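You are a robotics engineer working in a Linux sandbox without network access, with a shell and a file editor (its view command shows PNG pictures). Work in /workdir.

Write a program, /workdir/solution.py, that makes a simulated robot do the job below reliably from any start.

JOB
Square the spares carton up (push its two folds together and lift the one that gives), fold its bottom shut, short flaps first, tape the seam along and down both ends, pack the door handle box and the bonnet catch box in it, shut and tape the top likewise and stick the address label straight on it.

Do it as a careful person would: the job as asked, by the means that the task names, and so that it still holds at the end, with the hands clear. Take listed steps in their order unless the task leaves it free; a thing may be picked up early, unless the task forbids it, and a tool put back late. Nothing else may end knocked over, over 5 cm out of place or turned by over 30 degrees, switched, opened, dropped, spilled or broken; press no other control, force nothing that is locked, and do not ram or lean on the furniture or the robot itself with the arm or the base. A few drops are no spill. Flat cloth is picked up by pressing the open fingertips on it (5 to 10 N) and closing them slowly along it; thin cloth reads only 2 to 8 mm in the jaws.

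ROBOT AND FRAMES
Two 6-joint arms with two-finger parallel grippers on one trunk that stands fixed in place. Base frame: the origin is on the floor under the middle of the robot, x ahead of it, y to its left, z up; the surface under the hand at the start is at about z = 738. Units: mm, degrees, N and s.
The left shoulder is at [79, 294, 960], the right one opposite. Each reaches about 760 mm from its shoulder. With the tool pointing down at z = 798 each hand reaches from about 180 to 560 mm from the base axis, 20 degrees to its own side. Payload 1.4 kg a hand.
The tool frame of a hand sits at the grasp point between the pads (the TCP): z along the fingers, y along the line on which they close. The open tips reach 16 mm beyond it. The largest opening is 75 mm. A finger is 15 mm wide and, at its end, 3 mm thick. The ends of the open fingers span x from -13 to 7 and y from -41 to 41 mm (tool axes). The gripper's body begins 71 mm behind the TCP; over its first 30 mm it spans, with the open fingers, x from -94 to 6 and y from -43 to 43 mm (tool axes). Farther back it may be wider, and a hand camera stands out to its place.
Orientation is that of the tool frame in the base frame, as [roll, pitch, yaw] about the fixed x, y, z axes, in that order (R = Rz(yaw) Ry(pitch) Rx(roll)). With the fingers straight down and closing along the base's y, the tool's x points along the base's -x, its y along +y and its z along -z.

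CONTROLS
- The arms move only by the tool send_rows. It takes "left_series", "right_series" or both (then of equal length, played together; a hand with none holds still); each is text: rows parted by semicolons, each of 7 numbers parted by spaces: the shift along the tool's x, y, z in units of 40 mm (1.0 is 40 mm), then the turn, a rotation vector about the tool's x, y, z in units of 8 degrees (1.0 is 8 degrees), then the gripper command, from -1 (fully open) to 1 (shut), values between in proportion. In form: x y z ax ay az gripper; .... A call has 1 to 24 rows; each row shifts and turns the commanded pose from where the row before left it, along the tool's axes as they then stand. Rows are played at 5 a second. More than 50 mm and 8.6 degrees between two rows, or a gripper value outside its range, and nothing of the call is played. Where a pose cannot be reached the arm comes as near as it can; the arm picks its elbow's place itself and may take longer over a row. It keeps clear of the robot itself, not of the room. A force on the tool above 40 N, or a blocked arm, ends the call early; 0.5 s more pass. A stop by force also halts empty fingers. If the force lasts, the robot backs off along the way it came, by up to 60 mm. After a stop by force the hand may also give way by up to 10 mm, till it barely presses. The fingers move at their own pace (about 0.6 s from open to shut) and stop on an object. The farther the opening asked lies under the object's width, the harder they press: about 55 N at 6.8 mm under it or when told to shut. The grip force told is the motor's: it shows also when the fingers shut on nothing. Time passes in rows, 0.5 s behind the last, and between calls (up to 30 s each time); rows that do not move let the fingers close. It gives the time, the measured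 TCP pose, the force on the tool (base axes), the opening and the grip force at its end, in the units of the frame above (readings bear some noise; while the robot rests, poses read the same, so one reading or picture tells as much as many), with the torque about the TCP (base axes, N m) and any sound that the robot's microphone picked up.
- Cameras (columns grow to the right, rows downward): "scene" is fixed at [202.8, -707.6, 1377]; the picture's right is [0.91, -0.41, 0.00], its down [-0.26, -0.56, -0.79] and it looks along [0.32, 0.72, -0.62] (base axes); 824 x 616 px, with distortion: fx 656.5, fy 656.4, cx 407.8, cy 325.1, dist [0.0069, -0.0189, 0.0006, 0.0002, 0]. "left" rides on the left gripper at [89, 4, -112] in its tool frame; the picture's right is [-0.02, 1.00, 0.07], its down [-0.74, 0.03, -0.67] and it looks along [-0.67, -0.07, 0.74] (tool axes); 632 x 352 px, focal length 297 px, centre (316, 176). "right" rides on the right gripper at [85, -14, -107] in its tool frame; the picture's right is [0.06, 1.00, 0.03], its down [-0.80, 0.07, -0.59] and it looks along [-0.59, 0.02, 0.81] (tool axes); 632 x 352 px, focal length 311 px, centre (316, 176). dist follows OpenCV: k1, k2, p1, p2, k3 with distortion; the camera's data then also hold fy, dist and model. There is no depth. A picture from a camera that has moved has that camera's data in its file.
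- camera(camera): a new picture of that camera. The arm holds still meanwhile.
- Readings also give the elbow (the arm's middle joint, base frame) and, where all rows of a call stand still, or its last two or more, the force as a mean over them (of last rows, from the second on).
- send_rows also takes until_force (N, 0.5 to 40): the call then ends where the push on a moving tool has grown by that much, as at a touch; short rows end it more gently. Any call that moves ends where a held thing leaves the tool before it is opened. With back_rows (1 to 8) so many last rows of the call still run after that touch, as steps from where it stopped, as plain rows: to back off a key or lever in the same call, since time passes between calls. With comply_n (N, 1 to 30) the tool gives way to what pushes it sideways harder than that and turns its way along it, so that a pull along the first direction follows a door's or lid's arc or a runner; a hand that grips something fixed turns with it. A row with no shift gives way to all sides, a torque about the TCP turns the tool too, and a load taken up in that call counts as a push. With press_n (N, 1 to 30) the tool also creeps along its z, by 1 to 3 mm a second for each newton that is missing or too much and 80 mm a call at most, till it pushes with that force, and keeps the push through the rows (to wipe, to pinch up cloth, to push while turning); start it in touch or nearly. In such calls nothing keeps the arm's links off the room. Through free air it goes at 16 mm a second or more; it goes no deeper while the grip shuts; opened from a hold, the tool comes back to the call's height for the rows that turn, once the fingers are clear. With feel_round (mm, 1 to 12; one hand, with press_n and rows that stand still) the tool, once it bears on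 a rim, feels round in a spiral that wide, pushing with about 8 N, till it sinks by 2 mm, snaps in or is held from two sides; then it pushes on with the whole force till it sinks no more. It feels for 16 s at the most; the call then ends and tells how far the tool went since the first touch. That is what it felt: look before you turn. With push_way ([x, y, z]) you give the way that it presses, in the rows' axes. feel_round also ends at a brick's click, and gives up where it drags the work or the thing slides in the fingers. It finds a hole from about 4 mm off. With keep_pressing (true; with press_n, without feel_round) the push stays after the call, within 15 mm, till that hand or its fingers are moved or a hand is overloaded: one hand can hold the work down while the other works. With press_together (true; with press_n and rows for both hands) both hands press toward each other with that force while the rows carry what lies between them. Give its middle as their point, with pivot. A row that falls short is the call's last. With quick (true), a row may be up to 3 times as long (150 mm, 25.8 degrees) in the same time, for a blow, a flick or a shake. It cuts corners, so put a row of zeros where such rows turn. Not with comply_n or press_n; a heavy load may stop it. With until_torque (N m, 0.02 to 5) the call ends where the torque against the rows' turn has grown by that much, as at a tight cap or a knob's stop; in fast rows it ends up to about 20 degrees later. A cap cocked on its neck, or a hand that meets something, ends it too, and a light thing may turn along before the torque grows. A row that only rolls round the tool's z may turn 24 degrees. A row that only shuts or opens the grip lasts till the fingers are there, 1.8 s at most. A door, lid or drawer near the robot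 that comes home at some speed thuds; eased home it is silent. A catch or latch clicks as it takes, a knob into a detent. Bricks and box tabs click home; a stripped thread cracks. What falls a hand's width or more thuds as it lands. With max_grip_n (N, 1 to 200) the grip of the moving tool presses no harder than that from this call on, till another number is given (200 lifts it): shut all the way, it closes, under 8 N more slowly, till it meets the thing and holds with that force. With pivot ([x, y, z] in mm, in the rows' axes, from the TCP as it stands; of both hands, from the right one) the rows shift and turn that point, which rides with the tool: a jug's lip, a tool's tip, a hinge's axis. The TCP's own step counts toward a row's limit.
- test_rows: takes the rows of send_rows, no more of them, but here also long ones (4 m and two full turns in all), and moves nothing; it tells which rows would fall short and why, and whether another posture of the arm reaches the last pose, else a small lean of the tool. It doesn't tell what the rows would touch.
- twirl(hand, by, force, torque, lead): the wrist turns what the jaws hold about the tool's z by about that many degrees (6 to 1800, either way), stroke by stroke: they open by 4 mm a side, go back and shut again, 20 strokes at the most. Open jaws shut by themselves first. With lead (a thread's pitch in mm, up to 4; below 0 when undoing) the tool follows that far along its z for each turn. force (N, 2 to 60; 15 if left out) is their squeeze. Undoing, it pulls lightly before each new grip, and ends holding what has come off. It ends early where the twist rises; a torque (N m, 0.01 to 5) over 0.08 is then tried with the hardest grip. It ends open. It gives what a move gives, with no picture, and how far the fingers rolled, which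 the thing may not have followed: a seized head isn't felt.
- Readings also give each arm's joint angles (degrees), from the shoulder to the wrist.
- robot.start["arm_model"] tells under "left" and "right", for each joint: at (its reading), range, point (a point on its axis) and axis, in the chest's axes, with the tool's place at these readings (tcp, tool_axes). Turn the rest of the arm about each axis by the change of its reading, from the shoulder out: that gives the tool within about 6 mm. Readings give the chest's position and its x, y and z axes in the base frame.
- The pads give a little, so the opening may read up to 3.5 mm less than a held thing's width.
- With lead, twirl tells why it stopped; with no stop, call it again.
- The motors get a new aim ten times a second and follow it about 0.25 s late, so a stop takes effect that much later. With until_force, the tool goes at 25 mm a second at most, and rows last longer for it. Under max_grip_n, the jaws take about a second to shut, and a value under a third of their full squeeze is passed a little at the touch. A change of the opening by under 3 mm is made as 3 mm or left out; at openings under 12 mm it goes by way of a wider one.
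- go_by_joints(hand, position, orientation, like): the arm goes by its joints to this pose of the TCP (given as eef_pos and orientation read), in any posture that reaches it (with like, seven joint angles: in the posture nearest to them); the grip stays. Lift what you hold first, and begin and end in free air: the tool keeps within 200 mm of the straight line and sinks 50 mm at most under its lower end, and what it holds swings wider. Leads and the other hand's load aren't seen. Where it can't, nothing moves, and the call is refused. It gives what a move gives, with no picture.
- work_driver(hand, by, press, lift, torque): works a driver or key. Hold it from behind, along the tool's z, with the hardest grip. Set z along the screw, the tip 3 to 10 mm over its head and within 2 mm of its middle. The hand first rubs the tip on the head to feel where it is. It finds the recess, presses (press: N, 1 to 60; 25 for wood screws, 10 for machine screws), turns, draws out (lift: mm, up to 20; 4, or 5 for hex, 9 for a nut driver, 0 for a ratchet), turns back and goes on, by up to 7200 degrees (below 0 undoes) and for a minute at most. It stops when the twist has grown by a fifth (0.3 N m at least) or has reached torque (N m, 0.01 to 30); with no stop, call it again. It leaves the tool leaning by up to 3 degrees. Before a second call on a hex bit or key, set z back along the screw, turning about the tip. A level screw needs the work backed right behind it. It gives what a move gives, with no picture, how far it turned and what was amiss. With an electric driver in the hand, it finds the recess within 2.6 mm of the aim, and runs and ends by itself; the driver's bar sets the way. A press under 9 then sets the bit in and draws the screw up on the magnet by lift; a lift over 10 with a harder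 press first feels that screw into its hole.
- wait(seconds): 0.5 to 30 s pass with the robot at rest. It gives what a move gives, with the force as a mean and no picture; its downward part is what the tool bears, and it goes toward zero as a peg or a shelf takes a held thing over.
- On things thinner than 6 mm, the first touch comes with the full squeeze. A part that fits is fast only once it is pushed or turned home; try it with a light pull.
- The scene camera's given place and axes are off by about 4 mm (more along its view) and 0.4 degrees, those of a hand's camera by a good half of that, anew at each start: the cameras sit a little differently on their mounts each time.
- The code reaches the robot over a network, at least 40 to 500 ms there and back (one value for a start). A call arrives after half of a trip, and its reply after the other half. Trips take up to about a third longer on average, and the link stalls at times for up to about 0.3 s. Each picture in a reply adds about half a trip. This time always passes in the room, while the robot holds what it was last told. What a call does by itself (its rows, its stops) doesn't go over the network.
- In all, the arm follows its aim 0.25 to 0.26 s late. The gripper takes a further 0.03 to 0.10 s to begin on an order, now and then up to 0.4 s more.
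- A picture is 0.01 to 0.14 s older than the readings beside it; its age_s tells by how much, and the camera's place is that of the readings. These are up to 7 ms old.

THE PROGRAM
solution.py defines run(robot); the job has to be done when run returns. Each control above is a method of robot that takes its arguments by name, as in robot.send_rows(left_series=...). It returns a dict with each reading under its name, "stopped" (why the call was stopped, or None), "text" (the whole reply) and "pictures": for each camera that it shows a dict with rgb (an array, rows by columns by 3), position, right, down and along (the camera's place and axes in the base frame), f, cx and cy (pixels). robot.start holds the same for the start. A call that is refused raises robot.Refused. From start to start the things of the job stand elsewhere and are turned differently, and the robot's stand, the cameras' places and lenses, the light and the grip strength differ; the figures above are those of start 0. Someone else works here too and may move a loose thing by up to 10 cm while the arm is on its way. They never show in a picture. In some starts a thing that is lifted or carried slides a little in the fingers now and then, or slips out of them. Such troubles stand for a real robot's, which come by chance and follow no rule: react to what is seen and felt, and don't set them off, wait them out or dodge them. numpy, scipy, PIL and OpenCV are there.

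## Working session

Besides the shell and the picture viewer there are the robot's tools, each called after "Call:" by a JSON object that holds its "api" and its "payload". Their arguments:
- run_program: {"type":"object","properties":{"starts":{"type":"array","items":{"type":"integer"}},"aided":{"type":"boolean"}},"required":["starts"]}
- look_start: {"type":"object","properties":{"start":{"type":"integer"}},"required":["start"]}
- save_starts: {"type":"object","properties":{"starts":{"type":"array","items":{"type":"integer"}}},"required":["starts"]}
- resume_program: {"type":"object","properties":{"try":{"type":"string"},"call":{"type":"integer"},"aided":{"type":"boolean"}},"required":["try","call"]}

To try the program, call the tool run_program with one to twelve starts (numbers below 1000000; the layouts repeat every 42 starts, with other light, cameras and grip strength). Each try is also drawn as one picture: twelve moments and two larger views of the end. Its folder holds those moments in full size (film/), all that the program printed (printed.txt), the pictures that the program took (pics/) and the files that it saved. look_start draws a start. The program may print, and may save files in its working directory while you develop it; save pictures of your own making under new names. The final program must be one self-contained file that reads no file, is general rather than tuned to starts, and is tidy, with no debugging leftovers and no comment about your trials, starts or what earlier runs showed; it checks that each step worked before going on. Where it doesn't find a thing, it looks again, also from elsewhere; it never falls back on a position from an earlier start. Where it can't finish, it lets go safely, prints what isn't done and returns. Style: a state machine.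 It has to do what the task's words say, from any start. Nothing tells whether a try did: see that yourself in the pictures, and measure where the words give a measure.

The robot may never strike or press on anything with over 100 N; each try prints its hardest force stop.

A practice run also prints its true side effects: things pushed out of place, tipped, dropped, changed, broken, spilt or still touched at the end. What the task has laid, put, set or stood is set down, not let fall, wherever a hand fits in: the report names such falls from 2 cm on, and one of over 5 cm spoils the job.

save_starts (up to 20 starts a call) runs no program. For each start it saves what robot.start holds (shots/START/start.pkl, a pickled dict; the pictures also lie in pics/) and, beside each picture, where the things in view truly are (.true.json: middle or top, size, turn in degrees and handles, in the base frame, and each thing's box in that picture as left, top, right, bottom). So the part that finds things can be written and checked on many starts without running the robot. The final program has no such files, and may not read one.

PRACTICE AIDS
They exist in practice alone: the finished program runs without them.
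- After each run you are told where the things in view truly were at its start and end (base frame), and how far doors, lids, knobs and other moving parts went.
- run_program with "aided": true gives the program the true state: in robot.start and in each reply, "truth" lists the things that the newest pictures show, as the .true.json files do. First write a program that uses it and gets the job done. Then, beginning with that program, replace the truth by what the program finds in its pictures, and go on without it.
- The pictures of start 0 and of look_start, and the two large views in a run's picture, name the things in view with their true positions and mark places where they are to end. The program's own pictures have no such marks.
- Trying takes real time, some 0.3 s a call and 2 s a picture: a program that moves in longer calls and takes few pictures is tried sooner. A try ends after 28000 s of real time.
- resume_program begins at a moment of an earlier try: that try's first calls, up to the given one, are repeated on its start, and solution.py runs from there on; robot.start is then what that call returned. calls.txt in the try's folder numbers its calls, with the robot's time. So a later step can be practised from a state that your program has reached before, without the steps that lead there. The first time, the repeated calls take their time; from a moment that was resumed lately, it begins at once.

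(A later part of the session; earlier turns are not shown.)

Call:
{"api": "run_program", "payload": {"starts": [3,5,12,1,33,22], "aided": true}}

```text
start 3: the program ran to its end; ended at 927 s after 484 calls; force stops 0; side effects: none; picture: runs/064_start3/film.png
truly, at the start (base frame, mm): spares carton middle [381.0, -39.0, 739.0], turned -112.0 degrees; door handle box middle [287.0, 253.0, 756.0], turned 96.0 degrees; spares carton inside top [340.0, -22.0, 816.0], turned -112.0 degrees; bonnet catch box middle [206.0, 245.0, 757.0], turned 88.0 degrees; address label middle [490.0, 152.0, 812.0], turned -86.0 degrees; spares carton front bottom flap middle [299.0, -6.0, 739.0], turned to 0.0 degrees (shut 90.0, open 0.0); spares carton left bottom flap middle [313.0, 21.0, 745.0], turned to 0.0 degrees (shut 90.0, open 0.0); spares carton back bottom flap middle [243.0, -145.0, 748.0], turned to 0.0 degrees (shut 90.0, open 0.0); spares carton left wall middle [392.0, -11.0, 745.0], turned to 2.0 degrees (shut 90.0, open 0.0); spares carton right bottom flap middle [236.0, -175.0, 742.0], turned to -0.0 degrees (shut 90.0, open 0.0); spares carton back wall middle [326.0, -178.0, 748.0], turned to 178.0 degrees (shut 90.0, open 0.0); label feeder middle [516.0, 154.0, 775.0], turned -86.0 degrees; spares carton right wall middle [314.0, -206.0, 742.0], turned to 2.0 degrees (shut 90.0, open 0.0); spares carton left top flap middle [471.0, -42.0, 745.0], turned to 0.0 degrees (shut 90.0, open 0.0); spares carton front top flap middle [464.0, -72.0, 739.0], turned to 0.0 degrees (shut 90.0, open 0.0); spares carton back top flap middle [408.0, -211.0, 748.0], turned to 0.0 degrees (shut 90.0, open 0.0)
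truly, at the end (base frame, mm): spares carton middle [359.0, -165.0, 864.0], turned -44.0 degrees; door handle box middle [287.0, 253.0, 756.0], turned 96.0 degrees; spares carton inside top [412.0, -110.0, 908.0], turned -44.0 degrees; bonnet catch box middle [206.0, 245.0, 757.0], turned 88.0 degrees; address label middle [490.0, 152.0, 812.0], turned -86.0 degrees; blue tape gun middle [353.0, -576.0, 766.0], turned 18.0 degrees; medium grille slat middle [327.0, -861.0, 757.0], turned -90.0 degrees; slat holder middle [327.0, -927.0, 745.0], turned -90.0 degrees; spares carton left wall middle [338.0, -38.0, 864.0], turned to 87.4 degrees (shut 90.0, open 0.0); spares carton left bottom flap middle [364.0, -65.0, 910.0], turned to 90.6 degrees (shut 90.0, open 0.0); spares carton left top flap middle [339.0, -38.0, 779.0], turned to 1.2 degrees (shut 90.0, open 0.0); spares carton back bottom flap middle [449.0, -81.0, 937.0], turned to 52.9 degrees (shut 90.0, open 0.0); spares carton front bottom flap middle [380.0, -143.0, 937.0], turned to 53.0 degrees (shut 90.0, open 0.0); spares carton front top flap middle [359.0, -165.0, 775.0], turned to 1.0 degrees (shut 90.0, open 0.0)
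truly, parts that move: spares carton front bottom flap turns from 90 (shut) to 0 (open) degrees: 0 at the start, -14.6 to 90.3 on the way, 53 at the end; spares carton left bottom flap turns from 90 (shut) to 0 (open) degrees: 0 at the start, -15.1 to 150.4 on the way, 90.6 at the end; spares carton back bottom flap turns from 90 (shut) to 0 (open) degrees: 0 at the start, -20 to 90.3 on the way, 52.9 at the end; spares carton left wall turns from 90 (shut) to 0 (open) degrees: 2 at the start, 2 to 135 on the way, 87.4 at the end; spares carton right bottom flap turns from 90 (shut) to 0 (open) degrees: -0 at the start, -20.5 to 144.7 on the way, 88.8 at the end; spares carton back wall turns from 90 (shut) to 0 (open) degrees: 178 at the start, 45 to 178 on the way, 92.6 at the end; spares carton right wall turns from 90 (shut) to 0 (open) degrees: 2 at the start, 2 to 135 on the way, 87.4 at the end; spares carton left top flap turns from 90 (shut) to 0 (open) degrees: 0 at the start, 0 to 10.7 on the way, 1.2 at the end

start 5: the program ran to its end; ended at 1589 s after 858 calls; force stops 0; side effects: parcel back bottom is still touched; parcel gun is still touched; picture: runs/064_start5/film.png
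truly, at the start (base frame, mm): spares carton middle [501.0, -174.0, 742.0], turned -65.0 degrees; door handle box middle [384.0, 77.0, 757.0], turned 174.0 degrees; spares carton inside top [461.0, -192.0, 819.0], turned -65.0 degrees; bonnet catch box middle [334.0, 220.0, 758.0], turned 84.0 degrees; address label middle [542.0, 123.0, 816.0], turned -60.0 degrees; spares carton left bottom flap middle [412.0, -181.0, 749.0], turned to 0.0 degrees (shut 90.0, open 0.0); spares carton front bottom flap middle [421.0, -210.0, 742.0], turned to 0.0 degrees (shut 90.0, open 0.0); spares carton left wall middle [489.0, -146.0, 749.0], turned to 2.0 degrees (shut 90.0, open 0.0); spares carton back bottom flap middle [483.0, -347.0, 751.0], turned to 0.0 degrees (shut 90.0, open 0.0); spares carton right bottom flap middle [499.0, -373.0, 745.0], turned to -0.0 degrees (shut 90.0, open 0.0); spares carton back wall middle [564.0, -310.0, 751.0], turned to 178.0 degrees (shut 90.0, open 0.0); spares carton left top flap middle [566.0, -111.0, 749.0], turned to 0.0 degrees (shut 90.0, open 0.0); spares carton front top flap middle [582.0, -137.0, 742.0], turned to 0.0 degrees (shut 90.0, open 0.0); label feeder middle [565.0, 136.0, 778.0], turned -60.0 degrees; spares carton back top flap middle [645.0, -273.0, 751.0], turned to 0.0 degrees (shut 90.0, open 0.0); blue tape gun middle [560.0, -498.0, 769.0], turned 24.0 degrees
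truly, at the end (base frame, mm): spares carton middle [369.0, -157.0, 867.0], turned -44.0 degrees; door handle box middle [384.0, 77.0, 757.0], turned 174.0 degrees; spares carton inside top [422.0, -102.0, 912.0], turned -44.0 degrees; bonnet catch box middle [334.0, 220.0, 758.0], turned 84.0 degrees; address label middle [542.0, 123.0, 816.0], turned -60.0 degrees; spares carton back bottom flap middle [454.0, -79.0, 917.0], turned to 90.4 degrees (shut 90.0, open 0.0); spares carton front bottom flap middle [396.0, -130.0, 917.0], turned to 90.3 degrees (shut 90.0, open 0.0); spares carton right bottom flap middle [475.0, -151.0, 914.0], turned to 90.2 degrees (shut 90.0, open 0.0); spares carton left bottom flap middle [374.0, -58.0, 913.0], turned to 90.5 degrees (shut 90.0, open 0.0); spares carton back wall middle [480.0, -51.0, 867.0], turned to 92.6 degrees (shut 90.0, open 0.0); blue tape gun middle [268.0, 38.0, 1089.0], turned -42.0 degrees; spares carton right wall middle [502.0, -178.0, 867.0], turned to 87.4 degrees (shut 90.0, open 0.0); spares carton left wall middle [348.0, -30.0, 867.0], turned to 87.4 degrees (shut 90.0, open 0.0); spares carton right top flap middle [502.0, -178.0, 782.0], turned to 0.0 degrees (shut 90.0, open 0.0); spares carton front top flap middle [370.0, -157.0, 778.0], turned to 1.1 degrees (shut 90.0, open 0.0); spares carton left top flap middle [348.0, -30.0, 782.0], turned to 0.0 degrees (shut 90.0, open 0.0)
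truly, parts that move: spares carton left bottom flap turns from 90 (shut) to 0 (open) degrees: 0 at the start, -15.6 to 150 on the way, 90.5 at the end; spares carton front bottom flap turns from 90 (shut) to 0 (open) degrees: 0 at the start, -13.3 to 90.4 on the way, 90.3 at the end; spares carton left wall turns from 90 (shut) to 0 (open) degrees: 2 at the start, 2 to 135 on the way, 87.4 at the end; spares carton back bottom flap turns from 90 (shut) to 0 (open) degrees: 0 at the start, -18 to 90.4 on the way, 90.4 at the end; spares carton right bottom flap turns from 90 (shut) to 0 (open) degrees: -0 at the start, -20.3 to 144.5 on the way, 90.2 at the end; spares carton back wall turns from 90 (shut) to 0 (open) degrees: 178 at the start, 45 to 178 on the way, 92.6 at the end; spares carton left top flap turns from 90 (shut) to 0 (open) degrees: 0 at the start, 0 to 0 on the way, 0 at the end; spares carton front top flap turns from 90 (shut) to 0 (open) degrees: 0 at the start, -0.2 to 3.7 on the way, 1.1 at the end

start 12: the program ran to its end; ended at 653 s after 424 calls; force stops 1, the hardest at 40 N; side effects: none; picture: runs/064_start12/film.png
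truly, at the start (base frame, mm): spares carton middle [335.0, -171.0, 744.0], turned -123.0 degrees; door handle box middle [697.0, 36.0, 762.0], turned -107.0 degrees; spares carton inside top [298.0, -147.0, 821.0], turned -123.0 degrees; bonnet catch box middle [459.0, 1.0, 763.0], turned 107.0 degrees; address label middle [679.0, -119.0, 818.0], turned -146.0 degrees; spares carton left wall middle [352.0, -146.0, 751.0], turned to 2.0 degrees (shut 90.0, open 0.0); spares carton left top flap middle [423.0, -193.0, 751.0], turned to 0.0 degrees (shut 90.0, open 0.0); spares carton front top flap middle [410.0, -220.0, 744.0], turned to 0.0 degrees (shut 90.0, open 0.0); spares carton back wall middle [253.0, -296.0, 753.0], turned to 178.0 degrees (shut 90.0, open 0.0); spares carton left bottom flap middle [281.0, -99.0, 751.0], turned to 0.0 degrees (shut 90.0, open 0.0); spares carton front bottom flap middle [261.0, -122.0, 744.0], turned to 0.0 degrees (shut 90.0, open 0.0); spares carton back top flap middle [327.0, -345.0, 753.0], turned to 0.0 degrees (shut 90.0, open 0.0); spares carton back bottom flap middle [179.0, -247.0, 753.0], turned to 0.0 degrees (shut 90.0, open 0.0); spares carton right top flap middle [307.0, -368.0, 747.0], turned to -0.0 degrees (shut 90.0, open 0.0); blue tape gun middle [188.0, -523.0, 771.0], turned -12.0 degrees; label feeder middle [693.0, -141.0, 780.0], turned -146.0 degrees
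truly, at the end (base frame, mm): spares carton middle [387.0, -55.0, 744.0], turned -25.0 degrees; door handle box middle [697.0, 36.0, 762.0], turned -107.0 degrees; address label middle [679.0, -119.0, 818.0], turned -146.0 degrees; spares carton back bottom flap middle [359.0, -139.0, 889.0], turned to 13.0 degrees (shut 90.0, open 0.0); spares carton back wall middle [397.0, -60.0, 898.0], turned to 94.1 degrees (shut 90.0, open 0.0); spares carton back top flap middle [435.0, 21.0, 897.0], turned to 0.5 degrees (shut 90.0, open 0.0); spares carton left wall middle [295.0, -12.0, 821.0], turned to 85.9 degrees (shut 90.0, open 0.0); spares carton left top flap middle [332.0, 64.0, 821.0], turned to 1.4 degrees (shut 90.0, open 0.0); spares carton left bottom flap middle [259.0, -89.0, 821.0], turned to -0.8 degrees (shut 90.0, open 0.0); spares carton right bottom flap middle [452.0, -179.0, 821.0], turned to 1.5 degrees (shut 90.0, open 0.0); spares carton front bottom flap middle [350.0, -136.0, 745.0], turned to 1.2 degrees (shut 90.0, open 0.0); spares carton right top flap middle [525.0, -26.0, 821.0], turned to -0.0 degrees (shut 90.0, open 0.0); spares carton front top flap middle [425.0, 25.0, 745.0], turned to 0.4 degrees (shut 90.0, open 0.0); label feeder middle [693.0, -141.0, 780.0], turned -146.0 degrees
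truly, parts that move: spares carton left wall turns from 90 (shut) to 0 (open) degrees: 2 at the start, 2 to 135 on the way, 85.9 at the end; spares carton left top flap turns from 90 (shut) to 0 (open) degrees: 0 at the start, 0 to 2.8 on the way, 1.4 at the end; spares carton front top flap turns from 90 (shut) to 0 (open) degrees: 0 at the start, 0 to 4.5 on the way, 0.4 at the end; spares carton back wall turns from 90 (shut) to 0 (open) degrees: 178 at the start, 45 to 178 on the way, 94.1 at the end; spares carton left bottom flap turns from 90 (shut) to 0 (open) degrees: 0 at the start, -1.7 to 4.5 on the way, -0.8 at the end; spares carton front bottom flap turns from 90 (shut) to 0 (open) degrees: 0 at the start, 0 to 1.9 on the way, 1.2 at the end; spares carton back top flap turns from 90 (shut) to 0 (open) degrees: 0 at the start, 0 to 0.5 on the way, 0.5 at the end; spares carton back bottom flap turns from 90 (shut) to 0 (open) degrees: 0 at the start, -16.7 to 27.7 on the way, 13 at the end

start 1: the program ran to its end; ended at 921 s after 503 calls; force stops 0; side effects: none; picture: runs/064_start1/film.png
truly, at the start (base frame, mm): spares carton middle [415.0, -253.0, 740.0], turned -87.0 degrees; door handle box middle [530.0, -107.0, 757.0], turned -27.0 degrees; spares carton inside top [370.0, -255.0, 817.0], turned -87.0 degrees; bonnet catch box middle [306.0, -69.0, 758.0], turned 122.0 degrees; address label middle [583.0, 36.0, 813.0], turned -76.0 degrees; spares carton left bottom flap middle [328.0, -227.0, 746.0], turned to 0.0 degrees (shut 90.0, open 0.0); spares carton front bottom flap middle [326.0, -258.0, 740.0], turned to 0.0 degrees (shut 90.0, open 0.0); spares carton left wall middle [413.0, -223.0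, 746.0], turned to 2.0 degrees (shut 90.0, open 0.0); spares carton back bottom flap middle [335.0, -407.0, 749.0], turned to 0.0 degrees (shut 90.0, open 0.0); spares carton back wall middle [423.0, -402.0, 749.0], turned to 178.0 degrees (shut 90.0, open 0.0); spares carton left top flap middle [498.0, -218.0, 746.0], turned to 0.0 degrees (shut 90.0, open 0.0); spares carton front top flap middle [503.0, -248.0, 740.0], turned to 0.0 degrees (shut 90.0, open 0.0); spares carton back top flap middle [512.0, -397.0, 749.0], turned to 0.0 degrees (shut 90.0, open 0.0)
truly, at the end (base frame, mm): spares carton middle [328.0, -179.0, 865.0], turned -77.0 degrees; door handle box middle [430.0, 81.0, 757.0], turned -19.0 degrees; spares carton inside top [403.0, -162.0, 909.0], turned -77.0 degrees; bonnet catch box middle [311.0, 58.0, 758.0], turned 121.0 degrees; address label middle [583.0, 36.0, 813.0], turned -76.0 degrees; spares carton front bottom flap middle [328.0, -179.0, 953.0], turned to -0.1 degrees (shut 90.0, open 0.0); spares carton left bottom flap middle [378.0, -51.0, 948.0], turned to -15.8 degrees (shut 90.0, open 0.0); spares carton right bottom flap middle [421.0, -232.0, 906.0], turned to 98.0 degrees (shut 90.0, open 0.0); spares carton back bottom flap middle [483.0, -150.0, 953.0], turned to -6.4 degrees (shut 90.0, open 0.0); spares carton left wall middle [380.0, -61.0, 865.0], turned to 87.4 degrees (shut 90.0, open 0.0); spares carton right wall middle [428.0, -269.0, 865.0], turned to 87.4 degrees (shut 90.0, open 0.0); spares carton back wall middle [479.0, -151.0, 865.0], turned to 92.6 degrees (shut 90.0, open 0.0); spares carton front top flap middle [329.0, -179.0, 776.0], turned to 1.5 degrees (shut 90.0, open 0.0); spares carton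 left top flap middle [380.0, -61.0, 780.0], turned to -0.0 degrees (shut 90.0, open 0.0); spares carton right top flap middle [427.0, -269.0, 780.0], turned to 0.0 degrees (shut 90.0, open 0.0); spares carton back top flap middle [479.0, -151.0, 776.0], turned to 0.8 degrees (shut 90.0, open 0.0)
truly, parts that move: spares carton left bottom flap turns from 90 (shut) to 0 (open) degrees: 0 at the start, -31.7 to 6.6 on the way, -15.8 at the end; spares carton front bottom flap turns from 90 (shut) to 0 (open) degrees: 0 at the start, -0.1 to 0.2 on the way, -0.1 at the end; spares carton left wall turns from 90 (shut) to 0 (open) degrees: 2 at the start, 2 to 135 on the way, 87.4 at the end; spares carton back bottom flap turns from 90 (shut) to 0 (open) degrees: 0 at the start, -15.7 to 0.5 on the way, -6.4 at the end; spares carton back wall turns from 90 (shut) to 0 (open) degrees: 178 at the start, 45 to 178 on the way, 92.6 at the end; spares carton left top flap turns from 90 (shut) to 0 (open) degrees: 0 at the start, 0 to 0 on the way, -0 at the end; spares carton front top flap turns from 90 (shut) to 0 (open) degrees: 0 at the start, 0 to 4.7 on the way, 1.5 at the end; spares carton back top flap turns from 90 (shut) to 0 (open) degrees: 0 at the start, 0 to 0.8 on the way, 0.8 at the end

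start 33: the program ran to its end; ended at 543 s after 374 calls; force stops 5, the hardest at 40 N; side effects: the hand isn't clear of parcel; picture: runs/064_start33/film.png
truly, at the start (base frame, mm): spares carton middle [436.0, -344.0, 741.0], turned -112.0 degrees; door handle box middle [466.0, -35.0, 756.0], turned 105.0 degrees; spares carton inside top [394.0, -327.0, 817.0], turned -112.0 degrees; bonnet catch box middle [356.0, -81.0, 757.0], turned -127.0 degrees; address label middle [592.0, -21.0, 814.0], turned -120.0 degrees; spares carton front bottom flap middle [353.0, -311.0, 741.0], turned to 0.0 degrees (shut 90.0, open 0.0); spares carton back bottom flap middle [298.0, -450.0, 750.0], turned to 0.0 degrees (shut 90.0, open 0.0); spares carton left bottom flap middle [368.0, -284.0, 747.0], turned to 0.0 degrees (shut 90.0, open 0.0); spares carton back wall middle [380.0, -483.0, 750.0], turned to 178.0 degrees (shut 90.0, open 0.0); spares carton left wall middle [447.0, -316.0, 747.0], turned to 2.0 degrees (shut 90.0, open 0.0); spares carton left top flap middle [526.0, -347.0, 747.0], turned to 0.0 degrees (shut 90.0, open 0.0); spares carton front top flap middle [518.0, -377.0, 741.0], turned to 0.0 degrees (shut 90.0, open 0.0); spares carton back top flap middle [463.0, -516.0, 750.0], turned to 0.0 degrees (shut 90.0, open 0.0); leaflet middle [728.0, -367.0, 872.0], turned -104.0 degrees; blue tape gun middle [507.0, -679.0, 768.0], turned -11.0 degrees
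truly, at the end (base frame, mm): spares carton middle [388.0, -221.0, 741.0], turned -91.0 degrees; door handle box middle [459.0, 102.0, 756.0], turned 101.0 degrees; spares carton inside top [343.0, -220.0, 817.0], turned -91.0 degrees; bonnet catch box middle [340.0, 52.0, 757.0], turned -139.0 degrees; address label middle [592.0, -21.0, 814.0], turned -120.0 degrees; spares carton left wall middle [389.0, -190.0, 747.0], turned to 2.0 degrees (shut 90.0, open 0.0); spares carton right wall middle [385.0, -401.0, 743.0], turned to 2.0 degrees (shut 90.0, open 0.0); spares carton left bottom flap middle [304.0, -189.0, 747.0], turned to 0.0 degrees (shut 90.0, open 0.0); spares carton right bottom flap middle [300.0, -399.0, 743.0], turned to -0.0 degrees (shut 90.0, open 0.0); spares carton back wall middle [386.0, -370.0, 750.0], turned to 178.0 degrees (shut 90.0, open 0.0); spares carton left top flap middle [473.0, -192.0, 747.0], turned to 0.0 degrees (shut 90.0, open 0.0); spares carton back bottom flap middle [297.0, -369.0, 750.0], turned to 0.0 degrees (shut 90.0, open 0.0); spares carton front bottom flap middle [299.0, -219.0, 741.0], turned to 0.0 degrees (shut 90.0, open 0.0); spares carton back top flap middle [475.0, -372.0, 750.0], turned to 0.0 degrees (shut 90.0, open 0.0); spares carton front top flap middle [477.0, -222.0, 741.0], turned to 0.0 degrees (shut 90.0, open 0.0); blue tape gun middle [507.0, -679.0, 768.0], turned -11.0 degrees
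truly, parts that move: spares carton front bottom flap turns from 90 (shut) to 0 (open) degrees: 0 at the start, 0 to 0 on the way, 0 at the end; spares carton back bottom flap turns from 90 (shut) to 0 (open) degrees: 0 at the start, 0 to 0 on the way, 0 at the end; spares carton left bottom flap turns from 90 (shut) to 0 (open) degrees: 0 at the start, 0 to 0 on the way, 0 at the end; spares carton back wall turns from 90 (shut) to 0 (open) degrees: 178 at the start, 178 to 178 on the way, 178 at the end; spares carton left wall turns from 90 (shut) to 0 (open) degrees: 2 at the start, 2 to 2 on the way, 2 at the end; spares carton left top flap turns from 90 (shut) to 0 (open) degrees: 0 at the start, 0 to 0 on the way, 0 at the end; spares carton front top flap turns from 90 (shut) to 0 (open) degrees: 0 at the start, 0 to 0 on the way, 0 at the end; spares carton back top flap turns from 90 (shut) to 0 (open) degrees: 0 at the start, 0 to 0 on the way, 0 at the end

start 22: the program ran to its end; ended at 2139 s after 1045 calls; force stops 0; side effects: none; picture: runs/064_start22/film.png
truly, at the start (base frame, mm): spares carton middle [455.0, -87.0, 749.0], turned -133.0 degrees; door handle box middle [623.0, 43.0, 767.0], turned -91.0 degrees; spares carton inside top [422.0, -57.0, 826.0], turned -133.0 degrees; bonnet catch box middle [582.0, 195.0, 768.0], turned 133.0 degrees; address label middle [711.0, -58.0, 823.0], turned -138.0 degrees; spares carton back bottom flap middle [288.0, -136.0, 759.0], turned to 0.0 degrees (shut 90.0, open 0.0); spares carton back wall middle [353.0, -197.0, 759.0], turned to 178.0 degrees (shut 90.0, open 0.0); spares carton front bottom flap middle [390.0, -26.0, 749.0], turned to 0.0 degrees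 (shut 90.0, open 0.0); spares carton back top flap middle [418.0, -257.0, 759.0], turned to 0.0 degrees (shut 90.0, open 0.0); spares carton left bottom flap middle [413.0, -7.0, 756.0], turned to 0.0 degrees (shut 90.0, open 0.0); spares carton left wall middle [475.0, -65.0, 756.0], turned to 2.0 degrees (shut 90.0, open 0.0); spares carton front top flap middle [520.0, -147.0, 749.0], turned to 0.0 degrees (shut 90.0, open 0.0); spares carton left top flap middle [538.0, -123.0, 756.0], turned to 0.0 degrees (shut 90.0, open 0.0); blue tape gun middle [208.0, -503.0, 777.0], turned 48.0 degrees
truly, at the end (base frame, mm): spares carton middle [477.0, -56.0, 800.0], turned -45.0 degrees; address label middle [711.0, -58.0, 823.0], turned -138.0 degrees; spares carton right top flap middle [472.0, -161.0, 847.0], turned to 90.0 degrees (shut 90.0, open 0.0); spares carton right wall middle [500.0, -187.0, 800.0], turned to 88.4 degrees (shut 90.0, open 0.0); spares carton left top flap middle [376.0, -62.0, 847.0], turned to 90.2 degrees (shut 90.0, open 0.0); spares carton back top flap middle [398.0, -140.0, 851.0], turned to 90.3 degrees (shut 90.0, open 0.0); spares carton front top flap middle [450.0, -83.0, 851.0], turned to 90.3 degrees (shut 90.0, open 0.0); spares carton right bottom flap middle [472.0, -161.0, 753.0], turned to 89.7 degrees (shut 90.0, open 0.0); spares carton back wall middle [372.0, -167.0, 800.0], turned to 91.6 degrees (shut 90.0, open 0.0); spares carton left wall middle [348.0, -36.0, 800.0], turned to 88.4 degrees (shut 90.0, open 0.0); leaflet middle [595.0, -483.0, 880.0], turned -135.0 degrees; label feeder middle [728.0, -78.0, 785.0], turned -138.0 degrees
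truly, parts that move: spares carton back bottom flap turns from 90 (shut) to 0 (open) degrees: 0 at the start, -16 to 90.3 on the way, 90 at the end; spares carton back wall turns from 90 (shut) to 0 (open) degrees: 178 at the start, 45 to 178 on the way, 91.6 at the end; spares carton front bottom flap turns from 90 (shut) to 0 (open) degrees: 0 at the start, -13.4 to 90.3 on the way, 90 at the end; spares carton back top flap turns from 90 (shut) to 0 (open) degrees: 0 at the start, -3.8 to 90.3 on the way, 90.3 at the end; spares carton left bottom flap turns from 90 (shut) to 0 (open) degrees: 0 at the start, -16.4 to 149.3 on the way, 89.7 at the end; spares carton left wall turns from 90 (shut) to 0 (open) degrees: 2 at the start, 2 to 135 on the way, 88.4 at the end; spares carton front top flap turns from 90 (shut) to 0 (open) degrees: 0 at the start, -0.4 to 90.3 on the way, 90.3 at the end; spares carton left top flap turns from 90 (shut) to 0 (open) degrees: 0 at the start, -16 to 148.7 on the way, 90.2 at the end
```

```bash
cd /workdir; python3 s.py | cut -c1-200
```

```text
== 064_start1 16:recover t921 snaps
  [7:fold_short t450] fold_short: the short flaps do not stay down
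  [9:fold_short t528] fold_short: the short flaps do not stay down
  [11:fold_short t633] fold_short: the short flaps do not stay down
  [13:fold_short t733] fold_short: the short flaps do not stay down
  [15:fold_short t837] fold_short: the short flaps do not stay down
  Not done: fold the bottom; tape the bottom; pack the door handle box; pack the bonnet catch box; fold the top; tape the top; stick the label on straig
== 064_start12 16:recover t653 snaps
  [4:square t261] square: stopped in row 7 (left hand): the force on the tool passed its limit at 40 N (the readings are from after the stop); the commanded pose is now
  [8:stand_up t344] see carton #70 (305 -125 4) err [ 1 -14 0] 87.1 skew 86/88 rblf 78/-0 -3/-5 90/0 102/2 TILT 118 0.93
  [8:stand_up t344] stand_up: the carton does not stand
  [9:recover t384] see carton #73 (258 -113 -102) err [-48 5 2] -18.7 skew 98/82 rblf -6/-0 3/-4 30/0 78/2 TILT 117 0.85
  [11:fold_long t511] fold_long: the carton does not slide where it should
  [13:stand_up t632] stand_up: the left hand has no room for that
  [15:stand_up t651] stand_up: the left hand has no room for that
  Not done: fold the bottom; tape the bottom; pack the door handle box; pack the bonnet catch box; fold the top; tape the top; stick the label on straig
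== 064_start22 41:recover t2139 snaps 775 1912 1913 2083
  [9:tape t688] sight #84 slid 10 swung 0.4 support 528
  tape #88 [20. 18. 15. 16. 19.] top min 36 nan 0 [16. 15. 16. 14. 13.]
  [11:turn t831] see carton #91 (400 -87 -56) err [ 0 -4 1] 0.1 skew 87/87 rblf 105/90 90/90 114/90 72/90 0.88
  [14:arrange t913] arrange: the door handle box could not be moved
  [17:arrange t1052] see door h #109 (577 88 -93) err [17 1 0] 1.4 0.36
  [17:arrange t1052] see door h #109 (577 89 -94) err [17 3 0] 0.9 0.32
  [21:check_pack t1179] see bonnet #118 (322 -107 126) err [-8 -3 15] -2.1 tilt 3 0.05 NOT FOUND
  [21:check_pack t1179] check_pack: the bonnet catch box is not seen in the carton
  [23:pack t1216] see bonnet #122 (322 -107 126) err [-8 -3 15] -2.1 tilt 3 -0.19 NOT FOUND
  [24:check_pack t1226] see bonnet #127 (333 -118 129) err [ 3 -14 -3] 0.9 tilt 3 0.17
  [32:fold_long t1522] see carton #150 (385 -76 -42) err [-2 -4 3] 0.7 skew 92/92 rblf 78/80 0/1 72/89 0/1 0.77
  [32:fold_long t1522] fold_long: the long flaps do not stay down
  [36:tape t1824] sight #170 slid 14 swung 0.7 support 673
  [36:tape t1824] ! 1920.1 right hand out of reach, approached as far as the arm can: row 14 (row 14: the arm would meet the other arm; short by 8.0 mm and 1.0 degrees)
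== 064_start3 19:recover t927 snaps
  [4:square t298] square: the carton did not stay square
  [8:square t419] see carton #76 (361 -64 -86) err [0 1 0] -0.8 skew 88/92 rblf 9/0 -3/0 3/0 -12/1 0.99
  [12:take_gun t715] see tape g #96 (374 -559 21) err [4 3 0] 0.5 0.33 NOT FOUND
  [12:take_gun t715] take_gun: the tape gun is no longer where it was
  [14:take_gun t800] see tape g #101 (374 -559 21) err [4 2 0] 0.4 0.34 NOT FOUND
  [14:take_gun t800] take_gun: the tape gun is no longer where it was
  [16:take_gun t848] see tape g #106 (374 -559 20) err [4 3 0] 0.2 0.34 NOT FOUND
  [16:take_gun t848] take_gun: the tape gun is no longer where it was
  [18:take_gun t899] see tape g #111 (374 -558 21) err [5 3 0] 0.4 0.33 NOT FOUND
  [18:take_gun t899] take_gun: the tape gun is no longer where it was
  Not done: tape the bottom; pack the door handle box; pack the bonnet catch box; fold the top; tape the top; stick the label on straight; put the tape 
== 064_start33 18:recover t543 snaps
  [2:lay_out t206] see door h #50 (466 -41 110) err [2 2 0] 4.8 0.33
  [2:lay_out t206] see door h #51 (460 -33 104) err [-4 11 0] -0.5 0.34
  [5:square t363] square: stopped in row 11 (right hand): the force on the tool passed its limit at 40 N (the readings are from after the stop); the commanded pose is n
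  [8:square t408] square: stopped in row 7 (left hand): the force on the tool passed its limit at 40 N (the readings are from after the stop); the commanded pose is now
  [11:square t452] square: stopped in row 8 (left hand): the force on the tool passed its limit at 40 N (the readings are from after the stop); the commanded pose is now
  [14:square t491] square: stopped in row 8 (left hand): the force on the tool passed its limit at 40 N (the readings are from after the stop); the commanded pose is now
  [17:square t529] square: stopped in row 7 (left hand): the force on the tool passed its limit at 40 N (the readings are from after the stop); the commanded pose is now
  Not done: square the carton; fold the bottom; tape the bottom; pack the door handle box; pack the bonnet catch box; fold the top; tape the top; stick 
== 064_start5 26:recover t1589 snaps 862 1032 1237 1409 1580
  [13:tape t778] ! 868.2 right hand out of reach, approached as far as the arm can: row 12 (row 12: the arm would meet the other arm; short by 8.0 mm and 1.0 degrees)
  [13:tape t778] tape: a pose was out of reach
  [16:tape t948] ! 1040.4 left hand out of reach, approached as far as the arm can: row 4 (row 4: the arm would meet the other arm; short by 13.0 mm and 2.0 degrees)
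  [16:tape t948] tape: a pose was out of reach
  [19:tape t1153] ! 1243.3 right hand out of reach, approached as far as the arm can: row 13 (row 13: the arm would meet the other arm; short by 7.0 mm and 1.0 degrees)
  [19:tape t1153] tape: a pose was out of reach
  [22:tape t1325] ! 1414.7 right hand out of reach, approached as far as the arm can: row 11 (row 11: the arm would meet the other arm; short by 4.0 mm and 0.0 degrees)
  [22:tape t1325] tape: a pose was out of reach
  [25:tape t1495] ! 1587.6 left hand out of reach, approached as far as the arm can: row 3 (row 3: the arm would meet the other arm; short by 8.0 mm and 1.0 degrees)
  [25:tape t1495] tape: a pose was out of reach
  Not done: tape the bottom; pack the door handle box; pack the bonnet catch box; fold the top; tape the top; stick the label on straight; put the tape 
```

```bash
cd /workdir && ls && wc -l src/*.py
```

```text
b.sh
c.sh
exp
f.sh
mk.py
o.sh
p.sh
pics
runs
s.py
shots
solution.py
src
start0
tools
v
z.sh
    90 src/dev0.py
   170 src/dev1.py
   274 src/eyes.py
    52 src/hooks.py
    59 src/hooks2.py
   906 src/job.py
   217 src/kin.py
   144 src/kin0.py
   181 src/kin_old.py
   329 src/rig.py
   487 src/things.py
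   260 src/ways.py
  3169 total
```

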